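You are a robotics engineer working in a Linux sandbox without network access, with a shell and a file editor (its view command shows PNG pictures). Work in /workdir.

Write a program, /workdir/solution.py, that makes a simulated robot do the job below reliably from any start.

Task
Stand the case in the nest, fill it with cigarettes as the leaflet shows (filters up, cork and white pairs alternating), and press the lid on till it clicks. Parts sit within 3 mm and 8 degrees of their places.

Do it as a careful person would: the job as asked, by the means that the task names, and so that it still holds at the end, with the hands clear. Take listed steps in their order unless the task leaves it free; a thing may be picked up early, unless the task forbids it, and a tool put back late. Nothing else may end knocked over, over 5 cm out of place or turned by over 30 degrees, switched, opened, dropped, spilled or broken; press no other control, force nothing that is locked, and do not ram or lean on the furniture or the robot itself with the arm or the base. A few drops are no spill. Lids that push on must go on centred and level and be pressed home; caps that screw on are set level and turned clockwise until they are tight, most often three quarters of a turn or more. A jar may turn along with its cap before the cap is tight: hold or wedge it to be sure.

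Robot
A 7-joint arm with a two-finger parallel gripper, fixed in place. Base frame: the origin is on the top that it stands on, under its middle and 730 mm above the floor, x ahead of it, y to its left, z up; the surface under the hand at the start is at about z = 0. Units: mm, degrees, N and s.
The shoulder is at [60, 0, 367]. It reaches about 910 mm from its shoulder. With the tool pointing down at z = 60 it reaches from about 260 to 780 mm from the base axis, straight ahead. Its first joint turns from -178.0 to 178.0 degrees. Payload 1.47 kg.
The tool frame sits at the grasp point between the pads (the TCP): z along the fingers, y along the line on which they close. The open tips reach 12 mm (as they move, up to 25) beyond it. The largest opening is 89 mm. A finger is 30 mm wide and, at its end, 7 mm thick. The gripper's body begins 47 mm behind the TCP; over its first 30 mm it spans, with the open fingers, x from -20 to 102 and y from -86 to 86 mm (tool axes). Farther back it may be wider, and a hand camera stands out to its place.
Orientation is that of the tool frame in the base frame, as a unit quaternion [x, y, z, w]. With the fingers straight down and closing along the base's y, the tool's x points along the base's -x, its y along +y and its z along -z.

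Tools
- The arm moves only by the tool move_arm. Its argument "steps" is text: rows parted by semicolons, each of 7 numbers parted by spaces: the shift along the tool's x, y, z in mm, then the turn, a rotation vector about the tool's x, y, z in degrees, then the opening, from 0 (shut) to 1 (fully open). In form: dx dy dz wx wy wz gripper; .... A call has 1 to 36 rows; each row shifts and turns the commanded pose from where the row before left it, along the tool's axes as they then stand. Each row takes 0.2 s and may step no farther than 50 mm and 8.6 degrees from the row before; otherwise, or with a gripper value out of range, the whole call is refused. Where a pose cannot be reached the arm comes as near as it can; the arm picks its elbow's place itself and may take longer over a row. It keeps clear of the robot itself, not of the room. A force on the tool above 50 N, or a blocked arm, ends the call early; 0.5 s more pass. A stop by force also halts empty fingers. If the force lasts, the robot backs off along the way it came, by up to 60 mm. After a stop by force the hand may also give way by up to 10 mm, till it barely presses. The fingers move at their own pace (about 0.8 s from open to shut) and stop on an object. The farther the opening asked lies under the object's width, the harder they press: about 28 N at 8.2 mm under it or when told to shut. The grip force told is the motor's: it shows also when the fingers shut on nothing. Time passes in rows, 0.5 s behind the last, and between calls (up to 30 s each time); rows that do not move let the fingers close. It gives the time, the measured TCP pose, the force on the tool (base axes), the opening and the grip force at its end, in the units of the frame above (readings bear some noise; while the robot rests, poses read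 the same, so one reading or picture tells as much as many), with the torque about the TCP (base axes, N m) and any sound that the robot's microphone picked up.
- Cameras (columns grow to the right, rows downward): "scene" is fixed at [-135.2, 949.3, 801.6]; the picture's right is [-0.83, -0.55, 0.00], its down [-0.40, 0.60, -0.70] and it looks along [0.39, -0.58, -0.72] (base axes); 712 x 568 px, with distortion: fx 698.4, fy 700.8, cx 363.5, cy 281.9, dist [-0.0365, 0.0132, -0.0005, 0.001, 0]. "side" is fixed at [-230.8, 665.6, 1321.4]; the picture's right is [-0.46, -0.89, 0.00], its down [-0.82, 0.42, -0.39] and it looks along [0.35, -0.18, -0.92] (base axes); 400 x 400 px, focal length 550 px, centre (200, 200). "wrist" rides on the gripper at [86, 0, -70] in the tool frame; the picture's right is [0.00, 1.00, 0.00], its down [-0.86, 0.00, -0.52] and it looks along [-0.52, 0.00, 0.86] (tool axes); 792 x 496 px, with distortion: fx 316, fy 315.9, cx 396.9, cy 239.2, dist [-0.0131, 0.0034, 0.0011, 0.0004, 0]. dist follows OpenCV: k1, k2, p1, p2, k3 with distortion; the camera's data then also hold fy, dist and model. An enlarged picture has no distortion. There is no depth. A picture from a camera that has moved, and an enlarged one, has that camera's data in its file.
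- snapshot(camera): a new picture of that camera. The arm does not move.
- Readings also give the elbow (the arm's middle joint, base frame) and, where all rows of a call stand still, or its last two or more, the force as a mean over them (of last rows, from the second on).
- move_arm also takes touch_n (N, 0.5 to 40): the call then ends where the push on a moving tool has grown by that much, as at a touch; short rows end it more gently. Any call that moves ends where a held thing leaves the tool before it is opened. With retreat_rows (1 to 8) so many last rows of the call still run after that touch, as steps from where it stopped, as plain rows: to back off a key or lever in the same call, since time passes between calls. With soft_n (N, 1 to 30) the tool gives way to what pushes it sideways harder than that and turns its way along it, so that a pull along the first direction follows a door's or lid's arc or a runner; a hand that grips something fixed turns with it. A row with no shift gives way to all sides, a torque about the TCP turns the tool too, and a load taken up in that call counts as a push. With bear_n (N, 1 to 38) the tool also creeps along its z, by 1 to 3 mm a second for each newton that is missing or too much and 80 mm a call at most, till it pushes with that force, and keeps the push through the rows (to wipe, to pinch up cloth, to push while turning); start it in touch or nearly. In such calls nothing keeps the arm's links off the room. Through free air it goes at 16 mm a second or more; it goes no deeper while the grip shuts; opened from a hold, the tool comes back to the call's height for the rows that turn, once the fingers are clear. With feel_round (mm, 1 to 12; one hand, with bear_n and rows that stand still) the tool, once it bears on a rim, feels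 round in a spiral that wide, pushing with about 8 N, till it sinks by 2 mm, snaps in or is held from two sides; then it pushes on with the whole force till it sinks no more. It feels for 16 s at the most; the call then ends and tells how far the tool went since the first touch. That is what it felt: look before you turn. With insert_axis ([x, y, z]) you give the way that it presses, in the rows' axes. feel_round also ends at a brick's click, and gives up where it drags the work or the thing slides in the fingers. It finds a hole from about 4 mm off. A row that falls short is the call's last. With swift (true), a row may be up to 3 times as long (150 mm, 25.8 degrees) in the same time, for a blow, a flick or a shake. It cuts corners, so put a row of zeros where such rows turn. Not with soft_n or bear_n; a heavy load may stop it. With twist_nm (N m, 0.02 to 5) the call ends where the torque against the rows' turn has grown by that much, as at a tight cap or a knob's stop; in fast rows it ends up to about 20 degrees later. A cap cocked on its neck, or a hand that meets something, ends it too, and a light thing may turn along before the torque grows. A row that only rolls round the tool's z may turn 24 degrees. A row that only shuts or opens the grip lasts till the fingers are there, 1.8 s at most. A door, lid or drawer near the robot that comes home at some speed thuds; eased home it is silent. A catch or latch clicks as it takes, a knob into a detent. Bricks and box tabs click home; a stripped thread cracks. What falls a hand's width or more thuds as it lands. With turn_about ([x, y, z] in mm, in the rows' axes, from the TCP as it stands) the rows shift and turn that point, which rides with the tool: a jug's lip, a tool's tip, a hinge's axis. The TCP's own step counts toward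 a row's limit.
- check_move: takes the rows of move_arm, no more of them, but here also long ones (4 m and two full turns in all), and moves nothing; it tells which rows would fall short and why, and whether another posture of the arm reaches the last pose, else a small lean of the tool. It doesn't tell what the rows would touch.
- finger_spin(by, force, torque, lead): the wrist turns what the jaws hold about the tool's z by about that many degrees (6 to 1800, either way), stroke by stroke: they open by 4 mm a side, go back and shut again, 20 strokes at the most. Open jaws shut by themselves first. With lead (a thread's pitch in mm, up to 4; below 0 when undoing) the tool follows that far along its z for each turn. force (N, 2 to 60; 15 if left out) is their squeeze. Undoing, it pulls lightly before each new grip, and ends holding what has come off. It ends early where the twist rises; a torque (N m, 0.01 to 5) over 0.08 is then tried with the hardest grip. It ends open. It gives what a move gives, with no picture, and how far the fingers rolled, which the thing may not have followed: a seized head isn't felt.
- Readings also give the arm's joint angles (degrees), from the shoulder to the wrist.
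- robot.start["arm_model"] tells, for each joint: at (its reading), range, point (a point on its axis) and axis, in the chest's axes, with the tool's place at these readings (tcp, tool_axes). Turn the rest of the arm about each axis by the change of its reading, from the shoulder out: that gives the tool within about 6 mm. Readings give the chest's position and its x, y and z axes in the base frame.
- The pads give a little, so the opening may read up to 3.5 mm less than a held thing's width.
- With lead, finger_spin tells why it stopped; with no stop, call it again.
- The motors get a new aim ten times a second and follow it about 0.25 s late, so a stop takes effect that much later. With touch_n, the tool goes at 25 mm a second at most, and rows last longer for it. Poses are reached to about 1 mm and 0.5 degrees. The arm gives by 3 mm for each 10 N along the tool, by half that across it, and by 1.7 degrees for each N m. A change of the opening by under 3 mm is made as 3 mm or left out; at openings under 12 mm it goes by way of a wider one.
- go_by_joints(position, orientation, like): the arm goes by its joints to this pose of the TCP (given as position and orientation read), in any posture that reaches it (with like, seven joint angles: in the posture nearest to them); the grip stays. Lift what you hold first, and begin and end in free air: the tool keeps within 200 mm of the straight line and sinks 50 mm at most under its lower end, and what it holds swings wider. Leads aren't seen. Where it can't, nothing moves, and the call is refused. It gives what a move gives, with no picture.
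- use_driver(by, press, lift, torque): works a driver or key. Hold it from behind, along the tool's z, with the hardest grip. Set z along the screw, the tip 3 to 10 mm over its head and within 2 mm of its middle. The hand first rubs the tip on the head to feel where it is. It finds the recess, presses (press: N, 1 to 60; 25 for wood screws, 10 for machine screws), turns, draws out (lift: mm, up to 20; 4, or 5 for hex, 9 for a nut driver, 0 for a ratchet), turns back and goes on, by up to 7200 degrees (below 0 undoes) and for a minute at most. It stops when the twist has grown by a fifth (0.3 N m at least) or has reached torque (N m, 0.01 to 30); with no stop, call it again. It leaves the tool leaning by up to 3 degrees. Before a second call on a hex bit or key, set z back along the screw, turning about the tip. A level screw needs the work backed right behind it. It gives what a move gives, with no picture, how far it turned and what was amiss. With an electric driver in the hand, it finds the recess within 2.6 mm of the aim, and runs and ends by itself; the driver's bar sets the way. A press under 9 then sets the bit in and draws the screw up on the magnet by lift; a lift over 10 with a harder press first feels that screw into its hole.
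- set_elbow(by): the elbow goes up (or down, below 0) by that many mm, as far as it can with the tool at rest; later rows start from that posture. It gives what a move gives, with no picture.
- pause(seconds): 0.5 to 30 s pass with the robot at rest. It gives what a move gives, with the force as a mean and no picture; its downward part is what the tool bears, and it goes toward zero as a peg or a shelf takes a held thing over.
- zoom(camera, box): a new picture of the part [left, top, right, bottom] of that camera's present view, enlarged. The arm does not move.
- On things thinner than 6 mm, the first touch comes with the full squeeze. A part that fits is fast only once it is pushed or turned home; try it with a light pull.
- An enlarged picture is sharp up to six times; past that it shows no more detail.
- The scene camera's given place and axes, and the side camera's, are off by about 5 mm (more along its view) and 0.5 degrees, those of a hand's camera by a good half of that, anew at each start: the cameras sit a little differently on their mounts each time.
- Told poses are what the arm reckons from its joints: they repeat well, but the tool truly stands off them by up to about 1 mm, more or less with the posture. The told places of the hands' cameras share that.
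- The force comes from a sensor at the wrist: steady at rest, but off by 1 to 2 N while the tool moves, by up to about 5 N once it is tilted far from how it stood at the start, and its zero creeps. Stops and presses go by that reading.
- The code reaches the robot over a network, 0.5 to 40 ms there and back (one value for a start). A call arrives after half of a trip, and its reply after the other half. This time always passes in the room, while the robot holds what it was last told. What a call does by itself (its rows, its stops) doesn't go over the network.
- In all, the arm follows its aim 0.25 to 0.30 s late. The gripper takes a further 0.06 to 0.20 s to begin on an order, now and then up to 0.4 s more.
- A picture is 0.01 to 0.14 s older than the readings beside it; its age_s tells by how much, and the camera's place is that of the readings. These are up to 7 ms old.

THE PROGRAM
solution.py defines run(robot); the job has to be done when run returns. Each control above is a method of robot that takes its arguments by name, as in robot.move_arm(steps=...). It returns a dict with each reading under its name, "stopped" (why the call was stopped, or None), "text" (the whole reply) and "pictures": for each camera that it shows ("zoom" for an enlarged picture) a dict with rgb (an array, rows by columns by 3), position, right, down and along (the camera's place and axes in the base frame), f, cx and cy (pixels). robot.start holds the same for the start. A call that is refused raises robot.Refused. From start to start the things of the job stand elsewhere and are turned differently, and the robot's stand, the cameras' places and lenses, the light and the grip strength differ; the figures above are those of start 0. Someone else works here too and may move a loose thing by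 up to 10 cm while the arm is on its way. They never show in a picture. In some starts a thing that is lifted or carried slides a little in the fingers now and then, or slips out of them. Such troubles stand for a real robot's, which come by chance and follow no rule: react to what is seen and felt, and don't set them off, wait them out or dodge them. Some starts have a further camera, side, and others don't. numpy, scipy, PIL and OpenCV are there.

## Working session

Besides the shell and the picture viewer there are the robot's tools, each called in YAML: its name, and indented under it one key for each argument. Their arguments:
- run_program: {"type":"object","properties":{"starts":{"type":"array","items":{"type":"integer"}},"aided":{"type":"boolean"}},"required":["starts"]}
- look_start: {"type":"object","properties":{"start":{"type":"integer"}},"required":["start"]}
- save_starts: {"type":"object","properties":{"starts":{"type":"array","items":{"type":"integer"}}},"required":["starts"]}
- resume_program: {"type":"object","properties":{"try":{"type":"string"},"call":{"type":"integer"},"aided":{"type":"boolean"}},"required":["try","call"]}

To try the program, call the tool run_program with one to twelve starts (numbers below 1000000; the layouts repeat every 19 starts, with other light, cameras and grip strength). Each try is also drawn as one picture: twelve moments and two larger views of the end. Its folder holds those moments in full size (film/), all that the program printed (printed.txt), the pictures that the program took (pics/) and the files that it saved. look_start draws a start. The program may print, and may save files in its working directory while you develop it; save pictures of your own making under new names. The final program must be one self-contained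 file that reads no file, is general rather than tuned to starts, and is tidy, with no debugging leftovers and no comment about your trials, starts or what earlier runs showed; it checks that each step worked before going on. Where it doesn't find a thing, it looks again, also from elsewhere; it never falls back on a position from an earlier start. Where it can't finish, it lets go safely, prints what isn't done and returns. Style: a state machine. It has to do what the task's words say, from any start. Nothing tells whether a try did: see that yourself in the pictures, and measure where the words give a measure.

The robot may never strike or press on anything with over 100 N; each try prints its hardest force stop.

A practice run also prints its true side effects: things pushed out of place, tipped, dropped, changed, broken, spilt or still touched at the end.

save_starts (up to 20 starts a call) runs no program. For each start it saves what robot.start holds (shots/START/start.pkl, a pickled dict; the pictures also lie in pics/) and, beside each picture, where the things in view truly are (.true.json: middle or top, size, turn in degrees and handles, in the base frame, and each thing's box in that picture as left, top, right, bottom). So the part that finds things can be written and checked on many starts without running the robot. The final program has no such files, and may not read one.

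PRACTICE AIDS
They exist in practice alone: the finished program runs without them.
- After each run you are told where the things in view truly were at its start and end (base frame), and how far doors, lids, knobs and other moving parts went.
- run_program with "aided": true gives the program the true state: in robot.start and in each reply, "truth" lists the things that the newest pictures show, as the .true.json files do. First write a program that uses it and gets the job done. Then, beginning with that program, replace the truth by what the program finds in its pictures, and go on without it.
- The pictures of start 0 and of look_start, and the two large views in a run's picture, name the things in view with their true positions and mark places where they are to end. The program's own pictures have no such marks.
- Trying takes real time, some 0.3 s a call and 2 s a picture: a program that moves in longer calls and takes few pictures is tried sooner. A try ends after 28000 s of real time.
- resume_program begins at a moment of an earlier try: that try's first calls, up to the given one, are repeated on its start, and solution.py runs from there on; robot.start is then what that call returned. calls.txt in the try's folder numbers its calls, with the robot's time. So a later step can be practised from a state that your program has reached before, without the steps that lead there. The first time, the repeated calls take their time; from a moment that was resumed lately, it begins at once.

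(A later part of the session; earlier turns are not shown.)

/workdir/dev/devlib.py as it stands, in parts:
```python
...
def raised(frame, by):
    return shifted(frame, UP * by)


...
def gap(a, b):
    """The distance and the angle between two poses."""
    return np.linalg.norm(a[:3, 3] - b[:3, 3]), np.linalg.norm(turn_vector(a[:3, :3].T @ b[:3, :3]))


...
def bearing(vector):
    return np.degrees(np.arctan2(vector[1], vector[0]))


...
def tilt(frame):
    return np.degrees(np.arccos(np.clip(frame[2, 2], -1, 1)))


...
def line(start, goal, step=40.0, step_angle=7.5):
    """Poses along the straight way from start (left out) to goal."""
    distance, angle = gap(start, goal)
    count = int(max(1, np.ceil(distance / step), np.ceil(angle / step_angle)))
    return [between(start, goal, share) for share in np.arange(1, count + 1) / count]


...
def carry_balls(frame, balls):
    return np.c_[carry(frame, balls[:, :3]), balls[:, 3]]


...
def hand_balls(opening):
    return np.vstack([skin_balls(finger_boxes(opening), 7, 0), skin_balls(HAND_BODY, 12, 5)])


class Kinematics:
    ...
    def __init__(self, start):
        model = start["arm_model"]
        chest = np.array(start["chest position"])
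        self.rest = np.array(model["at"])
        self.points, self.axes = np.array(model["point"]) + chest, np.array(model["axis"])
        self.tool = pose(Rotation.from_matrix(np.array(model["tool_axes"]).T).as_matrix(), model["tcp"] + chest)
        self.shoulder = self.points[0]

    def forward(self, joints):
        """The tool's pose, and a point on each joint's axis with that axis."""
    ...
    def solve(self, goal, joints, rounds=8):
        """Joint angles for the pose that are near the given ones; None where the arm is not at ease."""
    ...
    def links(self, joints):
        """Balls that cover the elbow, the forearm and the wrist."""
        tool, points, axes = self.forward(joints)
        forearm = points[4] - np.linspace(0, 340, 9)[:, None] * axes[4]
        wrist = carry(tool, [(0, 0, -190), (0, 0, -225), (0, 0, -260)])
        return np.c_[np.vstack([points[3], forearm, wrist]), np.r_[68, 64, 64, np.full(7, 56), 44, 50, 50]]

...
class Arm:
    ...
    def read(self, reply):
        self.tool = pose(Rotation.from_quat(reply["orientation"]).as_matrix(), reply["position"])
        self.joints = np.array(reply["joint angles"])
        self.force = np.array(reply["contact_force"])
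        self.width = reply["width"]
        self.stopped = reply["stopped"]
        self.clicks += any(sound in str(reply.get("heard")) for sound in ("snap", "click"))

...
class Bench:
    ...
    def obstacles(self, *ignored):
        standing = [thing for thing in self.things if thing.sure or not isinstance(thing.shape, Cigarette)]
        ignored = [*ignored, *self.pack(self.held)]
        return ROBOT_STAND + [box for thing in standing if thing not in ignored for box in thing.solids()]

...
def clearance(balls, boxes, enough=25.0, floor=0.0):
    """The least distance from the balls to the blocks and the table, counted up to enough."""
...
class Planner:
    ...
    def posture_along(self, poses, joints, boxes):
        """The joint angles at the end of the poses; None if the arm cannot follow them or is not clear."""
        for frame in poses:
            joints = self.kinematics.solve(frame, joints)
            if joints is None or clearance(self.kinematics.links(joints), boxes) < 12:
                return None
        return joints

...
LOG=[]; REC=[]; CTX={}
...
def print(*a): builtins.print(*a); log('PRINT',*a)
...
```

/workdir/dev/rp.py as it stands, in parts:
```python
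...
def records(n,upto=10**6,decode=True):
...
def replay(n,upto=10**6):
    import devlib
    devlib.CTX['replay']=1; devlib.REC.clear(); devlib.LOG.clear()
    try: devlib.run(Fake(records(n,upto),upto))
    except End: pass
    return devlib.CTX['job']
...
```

```bash
cd /workdir/dev; cat rp.py sn.py ed.py t_plan.py; cat x_feel.py | head -60; ls /workdir /workdir/*/ | head -80; df -h /workdir | tail -1
```

```text
"""replay a recorded try offline: python rp.py RUN [upto]"""
import sys,glob,pickle,cv2,numpy as np
def folder(n): return sorted(glob.glob(f'/workdir/runs/{n}*'))[-1]
def records(n,upto=10**6,decode=True):
    R=[]
    with open(folder(n)+'/rec.pkl','rb') as f:
        while len(R)<=upto:
            try: r=pickle.load(f)
            except EOFError: break
            R+=r if isinstance(r,list) else [r]
    for _,_,r in R:
        if decode:
            for p in r['pictures'].values(): p['rgb']=cv2.imdecode(p['rgb'],1)
    return R
class End(BaseException): pass
class Fake:
    Refused=RuntimeError
    def __init__(s,R,upto): s.R=R; s.k=0; s.start=R[0][2]; s.upto=upto
    def __getattr__(s,n):
        def f(**k):
            if s.k+1>=min(len(s.R),s.upto+1): raise End
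            s.k+=1
            if s.R[s.k][0]!=n: print('DIVERGED at',s.k,n,s.R[s.k][0]); raise End
            if 'refused' in s.R[s.k][2]: raise s.Refused(s.R[s.k][2]['refused'])
            return s.R[s.k][2]
        return f
def replay(n,upto=10**6):
    import devlib
    devlib.CTX['replay']=1; devlib.REC.clear(); devlib.LOG.clear()
    try: devlib.run(Fake(records(n,upto),upto))
    except End: pass
    return devlib.CTX['job']
if __name__=='__main__':
    from mont import mont
    R=records(sys.argv[1]); idx=eval(sys.argv[2]); idx=[i for i in idx if i<len(R) and R[i][2]['pictures']]
    mont([list(R[i][2]['pictures'].values())[0]['rgb'] for i in idx],int(sys.argv[3]),int(sys.argv[4]),labels=idx)
"""load saved fits: snaps(run) -> list of (call, tag, args), truth(run,call)"""
import pickle,functools,cv2,numpy as np
from rp import folder,records
import lib
from lib import *
np.set_printoptions(linewidth=200,precision=1,suppress=True)
SH={s.name:s for s in (CASE,LID,NEST,*STANDS.values(),*CIGARETTES.values())}
@functools.lru_cache(2)
def recs(run): return records(run,decode=False)
def unpack(x,run,cams):
    if isinstance(x,list): return [unpack(y,run,cams) for y in x]
    if isinstance(x,tuple) and x and isinstance(x[0],str):
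        if x[0]=='box': return Box(*x[1:])
        if x[0]=='shape': return SH[x[1]]
        p=dict(list(recs(run)[x[1]][2]['pictures'].values())[0]); p['rgb']=cv2.imdecode(p['rgb'],1)
        c=cams.setdefault(x[2],Camera()); c.offset,c.table=x[3],x[4]
        v=View(p,c,unpack(x[5],run,cams)); v.index,v.name=x[1],x[2]; return v
    return x
def snaps(run,want=lambda call,tag,name:True):
    with open(folder(run)+'/snaps.pkl','rb') as f:
        while True:
            try: call,tag,a=pickle.load(f)
            except EOFError: return
            if want(call,tag,a[0][1]): yield call,tag,unpack(a,run,{})
def truth(run,call,shape):
    key={'case':'cigarette case','lid':'case lid','nest':'packing nest'}.get(shape.name,shape.name.replace(' stand',' tip stand').replace(' cig','-tipped cig'))
    for _,_,r in recs(run)[call::-1]:
        T=r.get('truth')
        if T is not None:
            c=[t for t in (T['things'] if isinstance(T,dict) else T) if t['name']==key and 'centre' in t]
            if c: return c
    return []
def err(run,call,shape,f):
    c=truth(run,call,shape)
    if not c: return np.full(3,np.nan),np.nan
    t=min(c,key=lambda t:np.linalg.norm(shape.centre(f)-t['centre'])); return shape.centre(f)-t['centre'],t['tilt']
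def draw(v,items):
    im=v.rgb.copy(); im[~v.known]=im[~v.known]//2+np.uint8([40,0,40])
    for sh,fr in items:
        own,_=sh.outline(carry(inverse(fr),v.frame[:3,3]),False); P=carry(fr,own); ok=np.ones(len(P),bool)
        for b in sh.solids(fr): ok&=~b.hides(v.frame[:3,3],P,.8)
        for p in v.project(P[ok]):
            if abs(p).max()<3000: cv2.circle(im,tuple(int(c*16) for c in p),24,(255,0,0),-1,16,4)
    return im
def sub(f,a,b):
    s=open(f).read(); assert a in s,(f,a); open(f,'w').write(s.replace(a,b))
def cut(f,a,b,new):
    s=open(f).read(); i=s.index(a); j=s.index(b,i) if b else len(s); open(f,'w').write(s[:i]+new+s[j:])
"""planner on true and randomised layouts: python t_plan.py first last nrandom"""
import sys,pickle,time,types,collections
from lib import *
from ld import load
np.set_printoptions(precision=0,suppress=True,linewidth=200)
class FG:
    ticks=np.arange(-950,951,10.); grid=np.stack(np.meshgrid(ticks,ticks,[0.],indexing='ij'),-1)[:,:,0]
    def __init__(s,c): s.bare=np.maximum(0,330-np.linalg.norm(s.grid-c,axis=-1))
    def depth(s,p): return 0
def setup(s):
    _,t=load(s); st=pickle.load(open(f'/workdir/shots/{s}/start.pkl','rb'))
    arm=types.SimpleNamespace(kinematics=Kinematics(st)); b=Bench(); P=Planner(arm,b)
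    fp=lambda n:flat_pose(*t[n]['centre'][:2],0,t[n]['yaw'])
    b.nest=b.add(NEST,fp('packing nest'))
    if 'case leaflet' in t: b.leaflet=b.add(LEAFLET,fp('case leaflet')@pose(place=(0,-96,0)))
    b.stands=[b.add(STANDS[k],fp(k+' tip stand')) for k in STANDS if k+' tip stand' in t]
    b.cigarettes=[b.add(CIGARETTES[x.shape.kind],x.frame@sl,x) for x in b.stands for sl in x.shape.slots]
    b.ground=FG(b.nest.centre*(1,1,0)); return t,b,P
def rand_pose(b,shape,near,rng,upright):
    for _ in range(500):
        xy=near[:2]+rng.uniform(-70,70,2); rest=shape.rests[0 if upright else 1]
        on=[x for x in b.stands if x.solids()[0].distance(np.r_[xy,5])<15]
        f=shape.resting(rest,*xy,rng.uniform(0,360),11.1 if on else 0)
        sk=carry_balls(f,skin_balls(shape.boxes,7,0)); bx=[x for x in b.obstacles() if not any(x.high[2]==11 and x.half[0]==105 for _ in [0])]
        if clearance(sk,bx,floor=-9)>8 and 225<np.hypot(*xy)<800: return f
def solve(P,thing,goal,sight=None):
    steps=[]
    for k in range(3):
        p=P.choose(thing,[goal@tw for tw in thing.shape.twins],sight)
        if p: thing.frame=p[1]; return steps+[p]
        for goals in P.waystations(thing):
            p=P.choose(thing,goals)
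            if p: break
        if not p: return None
        thing.frame=p[1]; steps.append(p)
if __name__=='__main__':
  C=collections.Counter()
  for s in range(int(sys.argv[1]),int(sys.argv[2])):
    rng=np.random.default_rng(s); out=[]
    for k in range(int(sys.argv[3])+1):
        t,b,P=setup(s); t0=time.time()
        def true(shape,n):
            x=t[n]; return shape.resting(shape.rests[x['tilt']>45],*x['centre'][:2],x['yaw']+180*rng.integers(2),min(11.1,x['foot_top_z'][0]+(11 if 5<x['tilt']<85 else 0)))
        b.case=b.add(CASE,true(CASE,'cigarette case') if not k else rand_pose(b,CASE,np.array(t['cigarette case']['centre']),rng,rng.random()<.65))
        b.lid=b.add(LID,true(LID,'case lid') if not k else rand_pose(b,LID,np.array(t['case lid']['centre']),rng,False))
        c0,l0=(b.case.centre,tilt(b.case.frame),bearing(b.case.frame[:3,0])),(b.lid.centre,bearing(b.lid.frame[:3,2]))
        r=solve(P,b.case,b.nest.frame@CASE_SEAT); b.case.frame=b.nest.frame@CASE_SEAT; tc=time.time()-t0
        if not r: print("  case",s,c0[0],round(c0[1]),round(c0[2]))
        bad=0
        for (col,row),kind in CELLS.items():
            c=next(x for x in b.cigarettes if x.shape.kind==kind and x.frame[2,3]<12); seat=b.case.frame@cell_seat(col,row)
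            if not k: bad+=not P.choose(c,[raised(seat,41)@tw for tw in c.shape.twins])
            c.put(seat,b.case)
        t0=time.time(); q=solve(P,b.lid,b.case.frame@LID_SEAT)
        if not q: print("  lid",s,l0[0],round(l0[1]))
        out.append(f"{len(r) if r else 'X'}{len(q) if q else 'X'}"+'!'*bad+(f'({tc:.0f}/{time.time()-t0:.0f}s)' if max(tc,time.time()-t0)>8 else '')); C['c',len(r or [])]+=1; C['l',len(q or [])]+=1
    print(s,*out,flush=True)
  print(sorted(C.items()))

def run(robot):
    import pickle
    OFF,FORCE,WIDE=PARAMS
    first=pickle.load(open('/workdir/runs/016_start26/rec.pkl','rb'))[2]
    robot.start.setdefault('arm_model',first['arm_model']); robot.start.setdefault('stopped',None)
    a=Arm(robot); a.opening=63.5
    def show(tag):
        T=robot.snapshot(camera='scene').get('truth') or []; T=T['things'] if isinstance(T,dict) else T
        print(tag,a.tool[:3,3],a.force,a.clicks,(a.stopped or '')[17:70],[(t['centre'],t['tilt']) for t in T if t['name'] in('case lid','cigarette case')])
    a.slide(level(142)*OFF[0]+level(52)*OFF[1]); z=a.tool[2,3]
    a.slide(-UP*55,4,touch_n=4); show('down')
    if z-a.tool[2,3]<48:
        a.follow([a.aim]*2,bear_n=FORCE,feel_round=WIDE,insert_axis=list(-a.tool[2,:3])); show('feel')
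    a.open_to(88); a.slide(-a.tool[:3,2]*55); a.slide(UP*60); show('open')
    a.opening=0; a.move(pose(hand_axes(142),(270,354,122+25+40)),40); a.slide(-UP*25); a.slide(-UP*22,2.5,touch_n=4); show('touch')
    spot=a.tool[:3,3]
    for f in (7,11,15,19,24,30,38):
        back=(spot-a.tool[:3,3]+0.15*a.force)*(1,1,0)
        a.follow(line(a.aim,shifted(a.aim,back),9)+[shifted(a.aim,back)]*5,bear_n=f); show(f)
        if a.clicks: break
    a.slide(UP*50); show('end')
/workdir:
dev
pics
runs
shots
solution.py
start0

/workdir/dev/:
build.sh
devlib.py
e1.py
e2.py
e3.py
e4.py
ed.py
ld.py
lib.py
mont.py
old
p1_geometry.py
p2_arm.py
p3_shapes.py
p4_vision.py
p5_bench.py
p6_planner.py
p7_eyes.py
p8_job.py
par.sh
rect.py
resnap.py
rp.py
slides.py
sn.py
t_cal.py
t_close.py
t_dims.py
t_id.py
t_plan.py
t_survey.py
t_util.py
v.py
v16
why.py
why2.py
why3.py
why4.py
why5.py
x_feel.py
xlib.py
z_dev.py

/workdir/pics/:

/workdir/runs/:
002_start0
003_start0
004_start0
005_start0
006_start0
007_start0
008_start6
009_start0
009_start1
009_start2
009_start3
009_start4
009_start5
009_start7
009_start8
009_start9
010_start10
010_start11
010_start12
010_start13
010_start14
010_start15
010_start16
010_start17
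/dev/vda        252G  4.0G   78G   5% /
```

```bash
cd /workdir/dev; cat /tmp/a.txt 2>/dev/null | head -40; sed -n 1,45p ../runs/016_start29/log.txt | cut -c1-200
```

```text
29 78 lid old e0.6 dt-1.3 q0.78 | e0.9 dt-0.6 q0.96 m0.92
29 82 case old e0.9 dt0.4 q0.80 | e1.0 dt0.3 q0.90 m0.77
29 104 case old e1.3 dt0.7 q0.80 | e1.1 dt0.6 q0.83 m0.89
29 288 lid old e1.1 dt-0.4 q0.95 | e1.0 dt-0.5 q0.96 m0.92
29 301 case old e1.3 dt1.4 q0.69 | e2.1 dt0.3 q0.78 m0.39
29 305 nest old e1.3 dt0.0 q0.48 | e1.1 dt0.0 q0.67 m0.92
29 314 nest old e1.0 dt0.0 q0.56 | e0.6 dt0.0 q0.75 m0.95
29 323 case old e52.2 dt176.4 q0.54 | e52.1 dt176.4 q0.57 m0.37
29 340 case old e471.0 dt169.4 q0.34 | e472.5 dt178.4 q0.36 m-0.14
29 344 case old e524.8 dt179.0 q0.47 | e524.9 dt179.1 q0.47 m-0.03
29 348 case old e470.8 dt169.8 q0.42 | e470.5 dt169.1 q0.40 m0.16
29 353 case old e1.1 dt1.8 q0.63 | e1.2 dt0.6 q0.81 m0.59
29 379 case old e0.7 dt0.8 q0.77 | e1.1 dt0.6 q0.82 m0.53
29 383 lid old e0.3 dt0.4 q0.81 | e0.8 dt0.3 q0.80 m0.84
29 431 case old e2.2 dt-0.7 q0.65 | e1.7 dt-0.4 q0.85 m0.93
29 544 case old e1.0 dt0.3 q0.70 | e1.0 dt0.5 q0.75 m0.22
29 553 case old e50.0 dt87.7 q0.36 | e51.2 dt89.4 q0.46 m0.16
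29 553 lid old e326.9 dt77.9 q0.67 | e339.0 dt0.6 q0.45 m0.25
29 557 case old e340.8 dt97.4 q0.56 | e334.9 dt178.4 q0.54 m0.66
29 557 lid old e2.3 dt0.4 q0.83 | e2.7 dt0.5 q0.84 m0.92
29 574 case old e456.3 dt170.7 q0.38 | e455.5 dt169.7 q0.38 m0.06
29 578 case old e447.9 dt91.3 q0.50 | e451.7 dt89.5 q0.44 m0.11
29 582 case old e462.5 dt179.1 q0.41 | e460.7 dt170.8 q0.40 m0.11
29 587 case old e1.3 dt0.4 q0.78 | e1.3 dt0.5 q0.77 m0.56
29 591 lid old e1.5 dt0.3 q0.75 | e2.6 dt0.2 q0.81 m0.81
29 636 case old e152.7 dt-0.8 q0.40 | e152.6 dt-0.6 q0.40 m0.28
29 640 nest old e0.4 dt0.0 q0.60 | e0.5 dt0.0 q0.99 m0.95
29 649 case old e0.9 dt0.1 q0.77 | e1.1 dt-0.2 q0.78 m0.92
29 677 case old e8.0 dt179.8 q0.82 | e7.7 dt179.7 q0.84 m-0.19
29 686 case old e187.4 dt178.5 q0.44 | e184.2 dt179.3 q0.46 m0.15
29 686 lid old e639.8 dt91.2 q0.45 | e639.8 dt91.2 q0.46 m0.24
29 690 case old e168.5 dt170.0 q0.35 | e167.4 dt179.9 q0.40 m0.13
29 690 lid old e630.5 dt79.2 q0.43 | e630.6 dt79.7 q0.41 m0.27
29 707 case old e694.2 dt168.7 q0.51 | e692.1 dt167.4 q0.46 m0.48
29 707 lid old e7.7 dt167.1 q0.72 | e7.7 dt167.3 q0.72 m0.85
29 711 case old e1.7 dt0.4 q0.81 | e1.0 dt0.4 q0.83 m0.28
29 715 case old e233.7 dt177.3 q0.35 | e233.9 dt174.0 q0.39 m0.13
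20 39 lid old e2.7 dt-0.4 q0.88 | e2.9 dt-0.8 q0.89 m1.00
20 43 case old e2.0 dt0.1 q0.81 | e1.3 dt0.3 q0.90 m0.67
20 65 case old e1.4 dt0.2 q0.89 | e1.1 dt0.3 q0.88 m0.89
[16] suggest nest [521. 150.  18.] [1016. -339.   18.] [1109. -166.   18.] [ 939. -371.   18.] 5.4s err [ 0.1  4.1 -0. ] tilt 0
[16] suggest case [432. -16.  37.] [316. 144.  36.] 7.4s err [0.2 2.  0.5] tilt 0
[16] suggest lid [312. 146.  23.] [ 220. -225.   25.] [ 260. -191.   32.] [ 290. -228.   27.] 5.7s err [-1.8  5.1 -3.4] tilt 90
[26] calib nest [520.9 146.3  18.2] tilt 0.0 moved [-1.4 -1.   0.2] 3.0deg q0.96 m0.98 err [-0.1  0.3  0.2] tilt 0
[26]   cam [ 2.6 -0.6  3.2] [ 1. -3.  7.]
[31] idstand cork stand [638.5 331.1  23. ] tilt 0.0 moved [-5.9 -9.1  0. ] 0.8deg q0.00 m0.88 err [-0.5  2.1  0. ] tilt 0
[35] idstand white stand [322.8  27.9  23. ] tilt 0.0 moved [-2.  -2.9  0. ] 0.0deg q0.00 m0.70 err [-1.2  2.9  0. ] tilt 0
[36] suggest lid [316. 144.  23.] [325. 170.  45.] [431.   1.  32.] [429. -26.  20.] 0.6s err [ 2.1  3.  -2.8] tilt 90
[37] suggest lid [ 188. -238.   21.] [ 183. -214.   31.] [ 259. -230.   28.] [321. 153.  30.] 1.0s err [-126.1 -378.9   -4.9] tilt 90
[37] PRINT calibrate: the lid is not to be found
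[55] suggest nest [521. 144.  18.] [ 857. -428.   18.] [1081. -142.   18.] [1068. -164.   18.] 5.1s err [-0.1 -1.6 -0. ] tilt 0
[55] suggest case [432. -17.  36.] [320. 144.  36.] [ 246. -258.   21.] [ 193. -243.   21.] 6.9s err [-0.4  1.2  0.2] tilt 0
[55] suggest lid [313. 145.  24.] [ 253. -248.   21.] [ 272. -210.   36.] [ 180. -248.   21.] 5.5s err [-0.6  4.4 -2.4] tilt 90
[65] calib nest [521.2 146.5  17.9] tilt 0.0 moved [ 1.8 -0.7 -0.1] 1.2deg q0.91 m0.98 err [ 0.2  0.5 -0.1] tilt 0
[65]   cam [ 3.3 -1.1  3.5] [-1. -4.  3.]
[70] idstand cork stand [637.8 330.5  23. ] tilt 0.0 moved [-4.7  3.4  0. ] 0.5deg q0.00 m0.89 err [-1.2  1.5  0. ] tilt 0
[74] idstand white stand [322.5  27.1  23. ] tilt 0.0 moved [-3.6 -1.7  0. ] 0.9deg q0.00 m0.76 err [-1.5  2.1  0. ] tilt 0
[78] identify lid [314.  141.5  26.4] tilt 88.7 moved [ 0.6 -3.9  2.8] 4.1deg q0.78 m0.91 err [0.  0.5 0.4] tilt 90
[82] identify case [432.3 -17.8  36.8] tilt 0.4 moved [ 0.7 -1.   0.6] 3.3deg q0.80 m0.75 err [0.3 0.2 0.8] tilt 0
[82] choose case 2 w72/88 skew 0 lean 0/0 head -43/-46 to [521.2 146.5  13.9] 0.3s
[84] confirm case [432.4 -17.2  36.8] tilt 0.2 moved [ 0.1  0.6 -0.1] 0.6deg q0.96 m0.85 err [0.4 0.8 0.8] tilt 0
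[86] grip True 70.8
[90]   target nest [520.7 146.8  18. ] tilt 0.0 moved [-0.5  0.2  0. ] 0.1deg q0.86 m0.96 err [-0.3  0.8 -0. ] tilt 0
[91]   held(2) case [520.3 147.  107.3] tilt 0.8 moved [-0.7  0.3 -0.9] 0.7deg q0.61 m0.73 err [-0.7  1.   0.3] tilt 0
[94]   target nest [520.7 147.   18. ] tilt 0.0 moved [-0.   0.2  0. ] 0.2deg q0.79 m0.96 err [-0.3  1.  -0. ] tilt 0
[95]   held(2) case [520.5 146.5  82.6] tilt 0.3 moved [0.2 0.2 0.4] 0.2deg q0.64 m0.73 err [-0.5  1.5 -0.4] tilt 1
[97]   REPLY move_arm stopped in row 13: touch [521.1, 146.4, 67.7] | None [0.2, 0.3, 0.3] 70.8
[98] lowered case [520.  147.6  14.8] [0.3 0.3 0.1]
[104] identify case [520.8 146.9  50.9] tilt 0.7 moved [ 0.9 -0.6  0.1] 0.9deg q0.80 m0.89 err [-0.2  0.9  0.9] tilt 0
[104] choose cork cigarette 24 w8/24 skew 0 lean 0/0 head 37/14 to [534.6 168.4  59.9] 0.1s
[106] racked cork cigarette [569.7 327.2  61. ] tilt 0.1 moved [-0.1 -2.5  0. ] 0.1deg q1.00 m0.84 err [-1.3  0.2  0. ] tilt 0
[108] grip True 7.9
[112]   target case [520.3 146.8  50.9] tilt 0.0 moved [-0.6  0.4 -0. ] 0.1deg q0.68 m0.86 err [-0.7  0.8  0.9] tilt 0
[113]   held(2) cork cigarette [533.5 168.6 182.1] tilt 1.0 moved [-1.4 -0.  -0.7] 1.0deg q0.83 m0.45 err [-1.5 -0.4 -0.9] tilt 0
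[116]   target case [520.5 146.7  50.8] tilt 0.0 moved [ 0.2 -0.1 -0.1] 0.0deg q0.79 m0.90 err [-0.5  0.7  0.8] tilt 0
[117]   held(2) cork cigarette [535.2 169.3 145.3] tilt 0.1 moved [0.8 0.3 0.3] 0.0deg q0.76 m0.57 err [-0.8  0.3 -0.7] tilt 1
[119] lowered cork cigarette [533.7 168.7  17.8] [ 0.   0.1 -0.2]
[122] incell cork cigarette [533.9 169.   69. ] tilt 0.1 moved [-0.3  0.2  0.2] 0.1deg q0.93 m0.90 err [-0.1 -0.   1. ] tilt 0
[122] choose cork cigarette 24 w8/24 skew 0 lean 0/0 head 22/14 to [543.  159.7  59.8] 0.1s
[124] racked cork cigarette [618.4 264.   61. ] tilt 0.1 moved [ 0.8 -1.5  0. ] 0.1deg q1.00 m0.71 err [-0.6  0.   0. ] tilt 0
[126] grip True 7.7
[130]   target case [521.1 147.1  50.8] tilt 0.0 moved [ 0.6  0.4 -0. ] 0.2deg q0.69 m0.91 err [0.1 1.1 0.8] tilt 0
[131]   held(2) cork cigarette [542.7 159.8 181.6] tilt 0.6 moved [-0.8  0.1 -0.8] 0.6deg q0.84 m0.53 err [-1.3 -0.2 -0.4] tilt 0
[134]   target case [521.2 147.3  50.8] tilt 0.0 moved [ 0.1  0.2 -0. ] 0.1deg q0.84 m0.87 err [0.2 1.3 0.8] tilt 0
[135]   held(2) cork cigarette [543.3 160.4 145.3] tilt 0.2 moved [0.4 0.5 0.2] 0.2deg q0.78 m0.56 err [-1.7  0.4 -0.7] tilt 1
```

```bash
cd /workdir/dev; grep -n "^\[3[3-9][0-9]\]" ../runs/016_start26/log.txt | cut -c1-190 | head -60; echo; tail -30 ../runs/016_start24/log.txt | cut -c1-190
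```

```text
148:[331] confirm case [148.  320.9  36.3] tilt 89.9 moved [-1.1  0.8  0.9] 0.8deg q0.75 m0.90 err [0.  0.9 0.3] tilt 90
149:[333] grip True 70.3
150:[338]   held(1) case [-17.8 336.9  40.7] tilt 89.3 moved [-7.4 -3.4  3. ] 24.8deg q0.71 m1.00 err [ -2.8  -2.1 -16.3] tilt 84
151:[340]   held(1) case [-10.6 340.5  40.2] tilt 89.9 moved [-0.5  0.1  2.3] 1.7deg q0.61 m1.00 err [  4.4  -0.5 -13.8] tilt 84
152:[342] lowered case [-17.5 375.3  16.5] [-0.5  0.2 -2.7]
153:[348] identify case [-10.1 344.9  18.7] tilt 89.7 moved [0.  4.8 2.4] 2.9deg q0.87 m0.89 err [0.9 0.9 0.7] tilt 90
154:[348] choose case 2 NONE 2.2s
155:[348] choose case 36 NONE 2.8s
156:[348] choose case 36 w72/88 skew 0 lean 0/0 head 105/97 to [-14.1 645.8  17.4] 0.1s
157:[349] PRINT fetch: there is no free way
158:[350] choose case 2 NONE 2.1s
159:[350] choose case 36 NONE 2.9s
160:[350] choose case 36 w72/88 skew 0 lean 0/0 head 105/97 to [-14.1 645.8  17.4] 0.1s
161:[351] PRINT fetch: there is no free way
162:[352] choose case 2 NONE 2.2s
163:[352] choose case 36 NONE 2.9s
164:[352] choose case 36 w72/88 skew 0 lean 0/0 head 105/97 to [-14.1 645.8  17.4] 0.1s
165:[353] PRINT fetch: there is no free way
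166:[354] choose case 2 NONE 2.1s
167:[354] choose case 36 NONE 3.0s
168:[354] choose case 36 w72/88 skew 0 lean 0/0 head 105/97 to [-14.1 645.8  17.4] 0.1s
169:[355] PRINT fetch: there is no free way
170:[356] choose case 2 NONE 2.2s
171:[356] choose case 36 NONE 3.0s
172:[356] choose case 36 w72/88 skew 0 lean 0/0 head 105/97 to [-14.1 645.8  17.4] 0.1s
173:[357] PRINT fetch: there is no free way
174:[358] choose case 2 NONE 2.2s
175:[358] choose case 36 NONE 3.1s
176:[358] choose case 36 w72/88 skew 0 lean 0/0 head 105/97 to [-14.1 645.8  17.4] 0.1s
177:[359] PRINT fetch: there is no free way
178:[361] PRINT Not done: the case is not in the nest; the lid has not clicked home

[276] choose lid 2 w72/89 skew 14 lean 46/45 head 163/77 to [503.8 164.9  74.7] 1.2s
[277] PRINT fetch: there is no free way
[282] identify lid [343.5  52.7  29.4] tilt 89.3 moved [-0.  -0.6  0.4] 0.9deg q0.84 m0.99 err [ 0.5 -0.3  0.4] tilt 90
[282] choose lid 2 w72/89 skew 14 lean 46/45 head 164/77 to [503.8 164.9  74.7] 1.1s
[283] PRINT fetch: there is no free way
[288] identify lid [343.4  52.9  28.9] tilt 89.3 moved [-0.2  0.2 -0.5] 0.6deg q0.85 m0.96 err [ 0.4 -0.1 -0.1] tilt 90
[288] choose lid 2 w72/89 skew 14 lean 46/45 head 164/77 to [503.8 164.9  74.7] 0.8s
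[289] PRINT fetch: there is no free way
[294] identify lid [343.6  52.8  28.9] tilt 89.1 moved [ 0.2 -0.   0. ] 1.6deg q0.86 m0.95 err [ 0.6 -0.2 -0.1] tilt 90
[294] choose lid 2 w72/89 skew 14 lean 45/45 head 162/77 to [503.8 164.9  74.7] 0.8s
[295] PRINT fetch: there is no free way
[300] identify lid [343.6  52.7  29.2] tilt 89.1 moved [ 0.  -0.1  0.3] 2.6deg q0.75 m0.98 err [ 0.6 -0.3  0.2] tilt 90
[300] choose lid 2 w72/89 skew 14 lean 33/60 head 165/77 to [503.8 164.9  74.7] 0.9s
[302] confirm lid [342.4  53.6  29. ] tilt 89.8 moved [-1.2  0.9 -0.2] 1.2deg q0.98 m0.99 err [-0.6  0.6  0. ] tilt 90
[304] grip True 74.9
[308]   target case [503.8 164.   50.7] tilt 0.0 moved [-0.  -0.9  0. ] 0.2deg q0.83 m0.55 err [-0.2 -1.   0.7] tilt 0
[309]   held(2) lid [507.5 162.6 176. ] tilt 12.3 moved [ 2.9 -1.9 -2.3] 12.9deg q0.23 m0.73 err [-0.5 -1.4 -1. ] tilt 7
[309] PRINT deliver: the lid cannot be made out in the fingers
[313]   target case [503.9 164.2  50.7] tilt 0.0 moved [0.1 0.2 0. ] 0.0deg q0.82 m0.57 err [-0.1 -0.8  0.7] tilt 0
[314]   held(2) lid [505.5 161.1 176.3] tilt 13.4 moved [ 1.5 -2.9 -2.4] 13.3deg q0.25 m0.76 err [-1.5 -2.9 -1.7] tilt 7
[314] PRINT deliver: the lid cannot be made out in the fingers
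[318]   target case [503.9 164.2  50.7] tilt 0.0 moved [0.1 0.  0. ] 0.0deg q0.84 m0.59 err [-0.1 -0.8  0.7] tilt 0
[319]   held(2) lid [505.7 161.4 175.8] tilt 14.6 moved [ 1.6 -3.1 -3.4] 14.6deg q0.26 m0.78 err [-1.3 -2.6 -2.2] tilt 7
[319] PRINT deliver: the lid cannot be made out in the fingers
[323]   held(1) lid [ 487.9 -263.4   10.3] tilt 1.0 moved [  7.7 -13.5 -33.5] 1.3deg q0.16 m0.88 err [  9.9 -12.4 -32.7] tilt 7
[323] PRINT deliver: the lid cannot be made out in the fingers
[327]   held(1) lid [ 481.2 -251.3   45.1] tilt 1.6 moved [ 0.8 -1.3  1.2] 1.7deg q0.27 m0.52 err [3.2 0.7 2.1] tilt 7
[327] PRINT deliver: the lid cannot be made out in the fingers
[329]   REPLY move_arm stopped in row 20: touch [471.0, -235.0, 40.2] | None [0.5, 0.4, 1.2] 74.5
[333] PRINT Not done: the lid has not clicked home
```

```bash
cd /workdir/dev; cat > why6.py <<'E'
import sys; sys.path.insert(0,'v16')
from rp import *
import devlib as D
from devlib import *
job=replay(sys.argv[1],int(sys.argv[2]))
a,P,b=job.arm,job.planner,job.bench
print(D.LOG[-3:]); print('tool',a.tool[:3,3],180-tilt(a.tool),bearing(a.tool[:3,0]),'joints',a.joints,'aim',a.aim[:3,3])
K=a.kinematics
print('solve here',K.solve(a.aim,a.joints), 'fk err',gap(K.forward(a.joints)[0],a.tool))
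boxes=b.obstacles()
print('links clear',clearance(K.links(a.joints),boxes),'hand',clearance(carry_balls(a.aim,hand_balls(a.opening)),boxes))
for h in (190,240,290,350,420):
    f=raised(a.aim,max(0,h-a.aim[2,3])); print(h,P.posture_along(line(a.aim,f),a.joints,boxes), clearance(carry_balls(f,hand_balls(a.opening)),boxes))
import pickle; 
R=records(sys.argv[1],int(sys.argv[2])+3,False)
for i in range(int(sys.argv[2])-6,len(R)): print(i,R[i][0],R[i][2].get('position'),R[i][2].get('joint angles'),str(R[i][1])[:60])
E
python why6.py 016_start29 36 2>&1 | tail -22 | cut -c1-250
```

```text
calls 37 cpu 60 mem 259
['[31] idstand cork stand [638.5 331.1  23. ] tilt 0.0 moved [-5.9 -9.1  0. ] 0.8deg q0.00 m0.88 err [-0.5  2.1  0. ] tilt 0', '[35] idstand white stand [322.8  27.9  23. ] tilt 0.0 moved [-2.  -2.9  0. ] 0.0deg q0.00 m0.70 err [-1.2  2.9  0. ] tilt 
tool [347.4  59.  319.7] 0.22927167223156175 51.591873260593665 joints [ 144.2   46.9 -140.7  148.    28.6   73.6  -66.8] aim [347.3  59.1 319.9]
solve here [ 144.2   46.8 -140.8  147.9   28.6   73.7  -66.9] fk err (np.float64(0.29209982314616056), np.float64(0.07298554309578226))
links clear -68.62819582566135 hand 25.0
190 None 25.0
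240 None 25.0
290 None 25.0
350 None 25.0
420 None 25.0
30 move_arm [613.7, 292.8, 316.7] [77.1, 35.4, -62.8, 95.2, 40.2, 56.6, 18.7] {'steps': '-2.6865 2.8780 0.0386 -0.0014 -0.0006 6.9237 1.00
31 snapshot None None {'camera': 'wrist'}
32 move_arm [449.7, 19.4, 294.1] [82.0, 25.1, -87.5, 116.4, 19.9, 83.6, 22.6] {'steps': '0.1447 39.3841 -4.7827 -3.2285 -2.2743 2.5314 1.0
33 snapshot None None {'camera': 'wrist'}
34 move_arm [347.4, 59.0, 319.7] [144.2, 46.9, -140.7, 148.0, 28.6, 73.6, -66.8] {'steps': '5.7998 -4.0668 -36.0858 0.0000 0.0000 0.0000 1.00
35 snapshot None None {'camera': 'wrist'}
36 snapshot None None {'camera': 'scene'}
37 snapshot None None {'camera': 'scene'}
38 move_arm [347.6, 59.0, 319.9] [144.1, 46.9, -140.7, 147.9, 28.6, 73.7, -66.7] {'steps': '0.0000 0.0000 0.0000 0.0000 0.0000 0.0000 1.0000'
39 move_arm [347.6, 59.0, 319.9] [144.1, 46.9, -140.7, 147.9, 28.6, 73.7, -66.7] {'steps': '0.0000 0.0000 0.0000 0.0000 0.0000 0.0000 1.0000'
```

```bash
cd /workdir/dev; timeout 550 python why6.py 016_start26 349 2>&1 | tail -22 | cut -c1-250
```

```text
deliver: the case is not where it was seen
fetch: there is no free way
calls 350 cpu 101 mem 388
['[348] choose case 36 NONE 2.3s', '[348] choose case 36 w72/88 skew 0 lean 0/0 head 105/97 to [-14.1 645.8  17.4] 0.1s', '[349] PRINT fetch: there is no free way']
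tool [-28.7 389.1 400.4] 28.05171536750018 102.6065648917749 joints [144.5 -44.6 -34.3 145.3 -38.   49.9  29.1] aim [-28.6 389.8 400.1]
solve here [144.6 -44.5 -34.6 145.2 -37.9  49.8  28.8] fk err (np.float64(0.18504152873059007), np.float64(0.05207786343973989))
links clear 25.0 hand 25.0
190 [144.6 -44.5 -34.6 145.2 -37.9  49.8  28.8] 25.0
240 [144.6 -44.5 -34.6 145.2 -37.9  49.8  28.8] 25.0
290 [144.6 -44.5 -34.6 145.2 -37.9  49.8  28.8] 25.0
350 [144.6 -44.5 -34.6 145.2 -37.9  49.8  28.8] 25.0
420 [145.2 -45.  -33.4 142.4 -36.4  53.   28. ] 25.0
343 move_arm [28.2, 350.1, 49.3] [173.3, -90.4, -113.1, 133.0, -63.9, 59.9, -81.5] {'steps': '0.0000 0.0000 0.0000 0.0000 0.0000 0.0000 0.9899'
344 move_arm [63.9, 357.3, 91.1] [170.2, -87.6, -106.2, 131.6, -57.1, 66.4, -84.3] {'steps': '-0.0317 -0.0632 -18.3332 0.0000 0.0000 0.0000 0.9
345 move_arm [13.8, 306.0, 144.2] [164.3, -57.2, -85.6, 165.1, -90.3, 49.9, -23.4] {'steps': '21.7294 0.3045 -24.8986 0.0000 0.0000 0.0000 0.98
346 zoom None None {'camera': 'wrist', 'box': [215, 52, 578, 280]}
347 move_arm [-13.4, 323.6, 150.1] [156.9, -8.6, -56.8, 156.8, -14.9, 28.8, 35.2] {'steps': '2.1356 9.1405 -35.1780 0.0000 0.0000 0.0000 0.989
348 zoom None None {'camera': 'wrist', 'box': [205, 47, 577, 280]}
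349 move_arm [-28.7, 389.1, 400.4] [144.5, -44.6, -34.3, 145.3, -38.0, 49.9, 29.1] {'steps': '8.8813 -4.0167 -35.7100 1.5427 3.6912 -3.4857 0.9
350 move_arm [-28.7, 389.2, 400.2] [144.6, -44.7, -34.5, 145.3, -37.9, 49.8, 28.5] {'steps': '0.0000 0.0000 0.0000 0.0000 0.0000 0.0000 0.9955'
351 move_arm [-29.3, 390.2, 400.1] [144.7, -44.4, -34.6, 145.2, -37.9, 49.7, 28.6] {'steps': '0.3099 -0.1878 0.3275 0.1288 -0.0075 -0.0217 0.99
352 move_arm [-29.3, 390.2, 400.1] [144.7, -44.4, -34.6, 145.2, -37.9, 49.7, 28.6] {'steps': '0.0000 0.0000 0.0000 0.0000 0.0000 0.0000 0.9955'
```

```bash
cd /workdir/dev; grep -l set_elbow *.py old/* ../runs/*/calls.txt
```

```text
../runs/013_start0/calls.txt
```

View /workdir/start0/pics/000_scene.png

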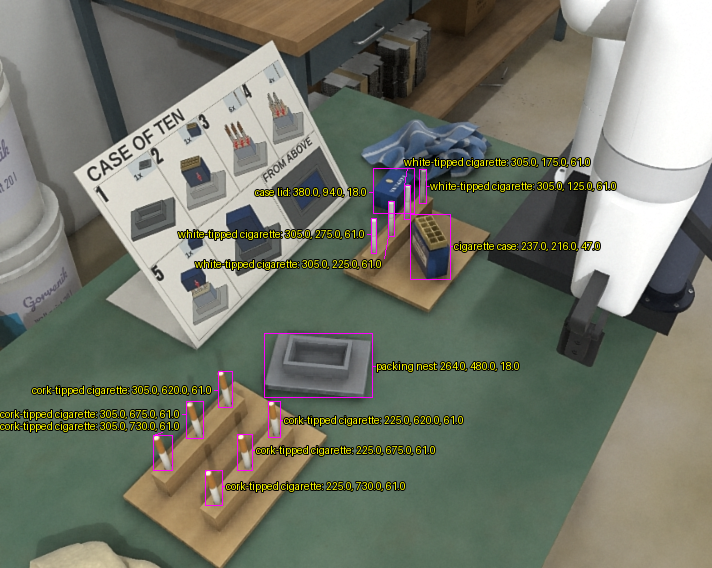

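```bash
cd /workdir/dev; grep -n set_elbow ../runs/013_start0/calls.txt | cut -c1-200; grep -n -i -B1 -A1 elbow ../runs/013_start0/printed.txt | cut -c1-250 | head -30; cat > /tmp/j.py <<'E'
import sys; sys.path.insert(0,'/workdir/dev')
from rp import *
for s in (20,22,24,26,27,29,33,37):
    R=records(f'016_start{s}',decode=False)
    J=np.array([r['joint angles'] for n,k,r in R if r.get('joint angles')]); E=np.array([r['elbow'] for n,k,r in R if r.get('joint angles')])
    print(s,'|j3| pct',np.percentile(abs(J[:,2]),[50,75,90,100]).round(),'elbow z min',E[:,2].min(),'post dist',np.hypot(E[:,0]+96,E[:,1]-160).min().round(),[n for n,k,r in R].count('go_by_joints'))
E
python /tmp/j.py
```

```text
17:17 50.4 s set_elbow
22:22 58.0 s set_elbow
25:25 63.9 s set_elbow
31:31 73.2 s set_elbow
34:34 76.2 s set_elbow
37:37 83.7 s set_elbow
20 |j3| pct [ 53.  63.  87. 146.] elbow z min 455.8 post dist 128.0 0
22 |j3| pct [ 7. 13. 22. 28.] elbow z min 618.9 post dist 216.0 4
24 |j3| pct [ 53.  69.  79. 139.] elbow z min 356.9 post dist 152.0 1
26 |j3| pct [ 46.  52.  82. 146.] elbow z min 275.9 post dist 112.0 1
27 |j3| pct [ 44.  65. 124. 154.] elbow z min 283.9 post dist 115.0 1
29 |j3| pct [ 27.  39.  49. 146.] elbow z min 396.0 post dist 34.0 1
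33 |j3| pct [ 10.  47. 113. 132.] elbow z min 486.0 post dist 119.0 1
37 |j3| pct [ 27.  59. 113. 132.] elbow z min 369.1 post dist 83.0 2
```

```bash
cd /workdir/dev; cat ../runs/013_start0/printed.txt | cut -c1-220 | head -50; ls ../runs/013_start0 ../runs/013_start0/film; cat ../runs/013_start0/solution.py 2>/dev/null | tail -30 | cut -c1-200
```

```text
fill: the cork cigarette is not where it was seen
fill: the cork cigarette is not where it was seen
calls 212 cpu 46
../runs/013_start0:
calls.txt
film
film.png
log.txt
pics
printed.txt
rec.pkl
solution.py

../runs/013_start0/film:
00_0s.png
01_20s.png
02_50s.png
03_71s.png
04_89s.png
05_107s.png
06_122s.png
07_147s.png
08_174s.png
09_204s.png
10_230s.png
11_262s.png
    t=s.bench.held; b=s.arm.tool@s.bench.grip
    try: _cmp(s,*a,**k)
    finally:
        sh,_,_,_,views,others=CTX['fit']; f=t.frame
        if sh is t.shape: CTX['fit']=(sh,b,f,_fit(sh,f,views,FIXED,0,others)[1],views,others); desc(f'  held({len(views)})')
Eyes.compare=compare
spy(Arm,'raise_elbow',lambda s,r,t:log('elbow',s.joints))
spy(Eyes,'calibrate_scene',lambda s,r,t:desc('scene cal'))
_ident=identify
def identify(shape,guess,views,others=()):
    r=_ident(shape,guess,views,others); CTX['fit']=(shape,guess,r[0],r[1],views,others); desc('identify'); return r
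spy(Eyes,'calibrate',lambda s,r,t:(log('  cam',s.cameras['wrist'].offset[:3,3],np.round(turn_vector(s.cameras['wrist'].offset[:3,:3])*10))))
def _ch(s,r,t,thing,goals,sight=None):
    if not r: return log('choose',thing.shape.name,len(goals),'NONE',f'{t:.1f}s')
    a,b=thing.frame@r[0].tool,r[1]@r[0].tool
    log('choose',thing.shape.name,len(goals),f'w{r[0].width:.0f} lean {180-tilt(a):.0f}/{180-tilt(b):.0f} head {bearing(a[:3,0]):.0f}/{bearing(b[:3,0]):.0f} to',r[1][:3,3],f'{t:.1f}s')
spy(Planner,'choose',_ch)
spy(Arm,'untwist',lambda s,r,t,g:log('untwist'))
spy(Arm,'grip',lambda s,r,t,*a:log('grip',r,s.width))
spy(Job,'let_go',lambda s,r,t,*a:log('let go'))
def print(*a): builtins.print(*a); log('PRINT',*a)
def run(robot):
    t0=time.process_time()
    try: CTX['job']=job=Job(Rec(robot)); job.run()
    except Exception: log(traceback.format_exc()); builtins.print(traceback.format_exc()[-600:])
    finally:
        builtins.print(f'calls {len(REC)} cpu {time.process_time()-t0:.0f}')
        if not CTX.get('replay'):
            open('log.txt','w').write('\n'.join(LOG)+'\n')
            pickle.dump([(n,k,{**r,'pictures':{a:{**p,'rgb':cv2.imencode('.png',p['rgb'])[1]} for a,p in (r.get('pictures') or {}).items()}}) for n,k,r in REC],open('rec.pkl','wb'))
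```

```bash
cd /workdir/dev; cat > /tmp/j.py <<'E'
import sys; sys.path.insert(0,'/workdir/dev')
from rp import *
R=records('013_start0',decode=False); last=None
for i,(n,k,r) in enumerate(R):
    if n=='set_elbow': print(i,k,last['joint angles'],last['elbow'],'->',r['joint angles'],r['elbow'],np.round(np.subtract(r['position'],last['position']),1),round(r['clock']-last['clock'],1),r['stopped'], r['text'][-200:] if i<20 else '')
    if r.get('joint angles'): last=r
R=records('016_start29',36,decode=False)
for i,(n,k,r) in enumerate(R):
    if r.get('joint angles'): print(i,n,np.round(r['position']),np.round(r['joint angles']),np.round(r['elbow']))
E
python /tmp/j.py; grep -n -A14 "def raise_elbow" ../runs/013_start0/solution.py
```

```text
17 {'by': 150} [95.7, -42.5, -39.0, 146.2, -26.7, 71.2, -15.5] [108.9, -163.9, 611.0] -> [74.3, -34.7, -21.8, 147.1, -13.4, 66.2, -27.8] [45.0, -127.0, 636.0] [ 0.7 -0.3  0.1] 20.2 None -13.4, 66.2, -27.8]
elbow: [45.0, -127.0, 636.0]
out of reach, approached as far as the arm can: row 1
chest position: [0.0, 0.0, 367.1]
chest axes: [[1.0, 0.0, 0.0], [0.0, 1.0, 0.0], [0.0, 0.0, 1.0]]
22 {'by': 150} [106.4, 28.9, -40.0, 119.9, 28.5, 40.6, -19.8] [42.0, 179.0, 604.1] -> [99.3, 26.4, -32.4, 120.3, 22.3, 38.9, -15.7] [59.9, 172.0, 610.1] [-0.1  0.1  0. ] 1.0 None 
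25 {'by': 150} [101.4, 31.6, -33.9, 113.1, 25.4, 42.9, 94.7] [51.0, 193.0, 594.1] -> [94.9, 29.5, -26.7, 113.7, 19.5, 41.3, 98.6] [67.9, 186.0, 599.0] [-0.2  0.2  0.3] 1.0 None 
31 {'by': 150} [8.9, 34.3, 44.9, 129.7, -4.9, 20.3, -75.8] [248.0, 66.9, 587.9] -> [23.6, 28.4, 32.2, 129.1, 18.8, 21.5, -92.9] [212.0, 97.0, 604.1] [ 0.3  0.  -0.1] 2.1 None 
34 {'by': 150} [22.8, -29.4, 30.1, 167.3, 22.6, 40.5, -68.9] [-46.0, -16.0, 645.0] -> [33.7, -27.0, 17.2, 167.6, 12.7, 39.0, -61.9] [-22.0, -36.0, 651.1] [ 0.2  0.  -0.1] 1.1 None 
37 {'by': 150} [19.6, -31.7, 39.6, 166.4, 29.5, 43.0, 31.3] [-64.1, -8.1, 638.1] -> [46.0, -26.3, 8.8, 167.6, 6.4, 38.6, 47.9] [-4.1, -54.0, 652.9] [-0.2 -0.1 -0.1] 4.2 None 
0 start [359. 330. 251.] [  42.    1.    6.  129.   -0.   50. -132.] [ 99.  43. 659.]
1 move_arm [359. 330. 251.] [  42.    1.    6.  129.   -0.   50. -132.] [ 99.  43. 659.]
2 move_arm [ 359. -265.  400.] [-29. -37. -11. 147. -11.  41.   9.] [-62.  57. 632.]
4 move_arm [458. -45. 400.] [ -6. -36.  -1. 147.  -1.  41.   1.] [-69.  12. 635.]
6 move_arm [410. 190. 400.] [ 18. -37.   9. 148.   9.  41.  -7.] [-70. -35. 633.]
9 move_arm [588. 337. 316.] [ 23.  20.  12.  98.  -6.  48. -39.] [195.  67. 624.]
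11 move_arm [613. 293. 317.] [29. 20. -2. 98.  2. 48. 42.] [191.  72. 625.]
13 move_arm [353.   8. 320.] [ 15. -36. -12. 150.  -8.  66.  47.] [-64. -45. 634.]
15 move_arm [348.  60. 320.] [ 38. -38. -23. 149. -15.  68. -26.] [ -40. -105.  627.]
17 move_arm [534. 135. 143.] [  48.   25.  -32.  122.   21.   38. -127.] [190. 101. 615.]
19 move_arm [502. 144. 143.] [ 72.  28. -54. 128.  37.  40. -26.] [153. 145. 610.]
21 move_arm [521. 170. 143.] [ 82.  46. -67. 120.  55.  54.  75.] [138. 218. 554.]
23 move_arm [472. 193. 111.] [100.  47. -62. 134.  46.  26.  47.] [ 64. 236. 549.]
25 move_arm [508.  87. 111.] [  44.   26.  -39.  132.   67.   41. -127.] [202.  90. 613.]
28 move_arm [588. 337. 317.] [ 72.  27. -47.  96.  25.  51. -58.] [149. 146. 611.]
30 move_arm [614. 293. 317.] [ 77.  35. -63.  95.  40.  57.  19.] [148. 174. 592.]
32 move_arm [450.  19. 294.] [ 82.  25. -88. 116.  20.  84.  23.] [130. 118. 631.]
34 move_arm [347.  59. 320.] [ 144.   47. -141.  148.   29.   74.  -67.] [-72. 136. 597.]
350:    def raise_elbow(self):
351-        self.read(self.robot.set_elbow(by=150))
352-
353-    def untwist(self, goal):
354-        """Go to a pose in free air by the joints, so as to end with the elbow up."""
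355-        like = self.kinematics.plain_posture(goal)
356-        self.read(self.robot.go_by_joints(position=goal[:3, 3].tolist(), like=like.tolist(),
357-                                          orientation=Rotation.from_matrix(goal[:3, :3]).as_quat().tolist()))
358-        self.aim = self.tool
359-
360-
361-# ---------------------------------------------------------------- the things
362-
363-CIGARETTE_LENGTH, CIGARETTE_WIDTH, FILTER_LENGTH = 100.0, 8.0, 30.0
364-CELL_PITCH, CELL_MOUTH = 12.6, 11.3
```

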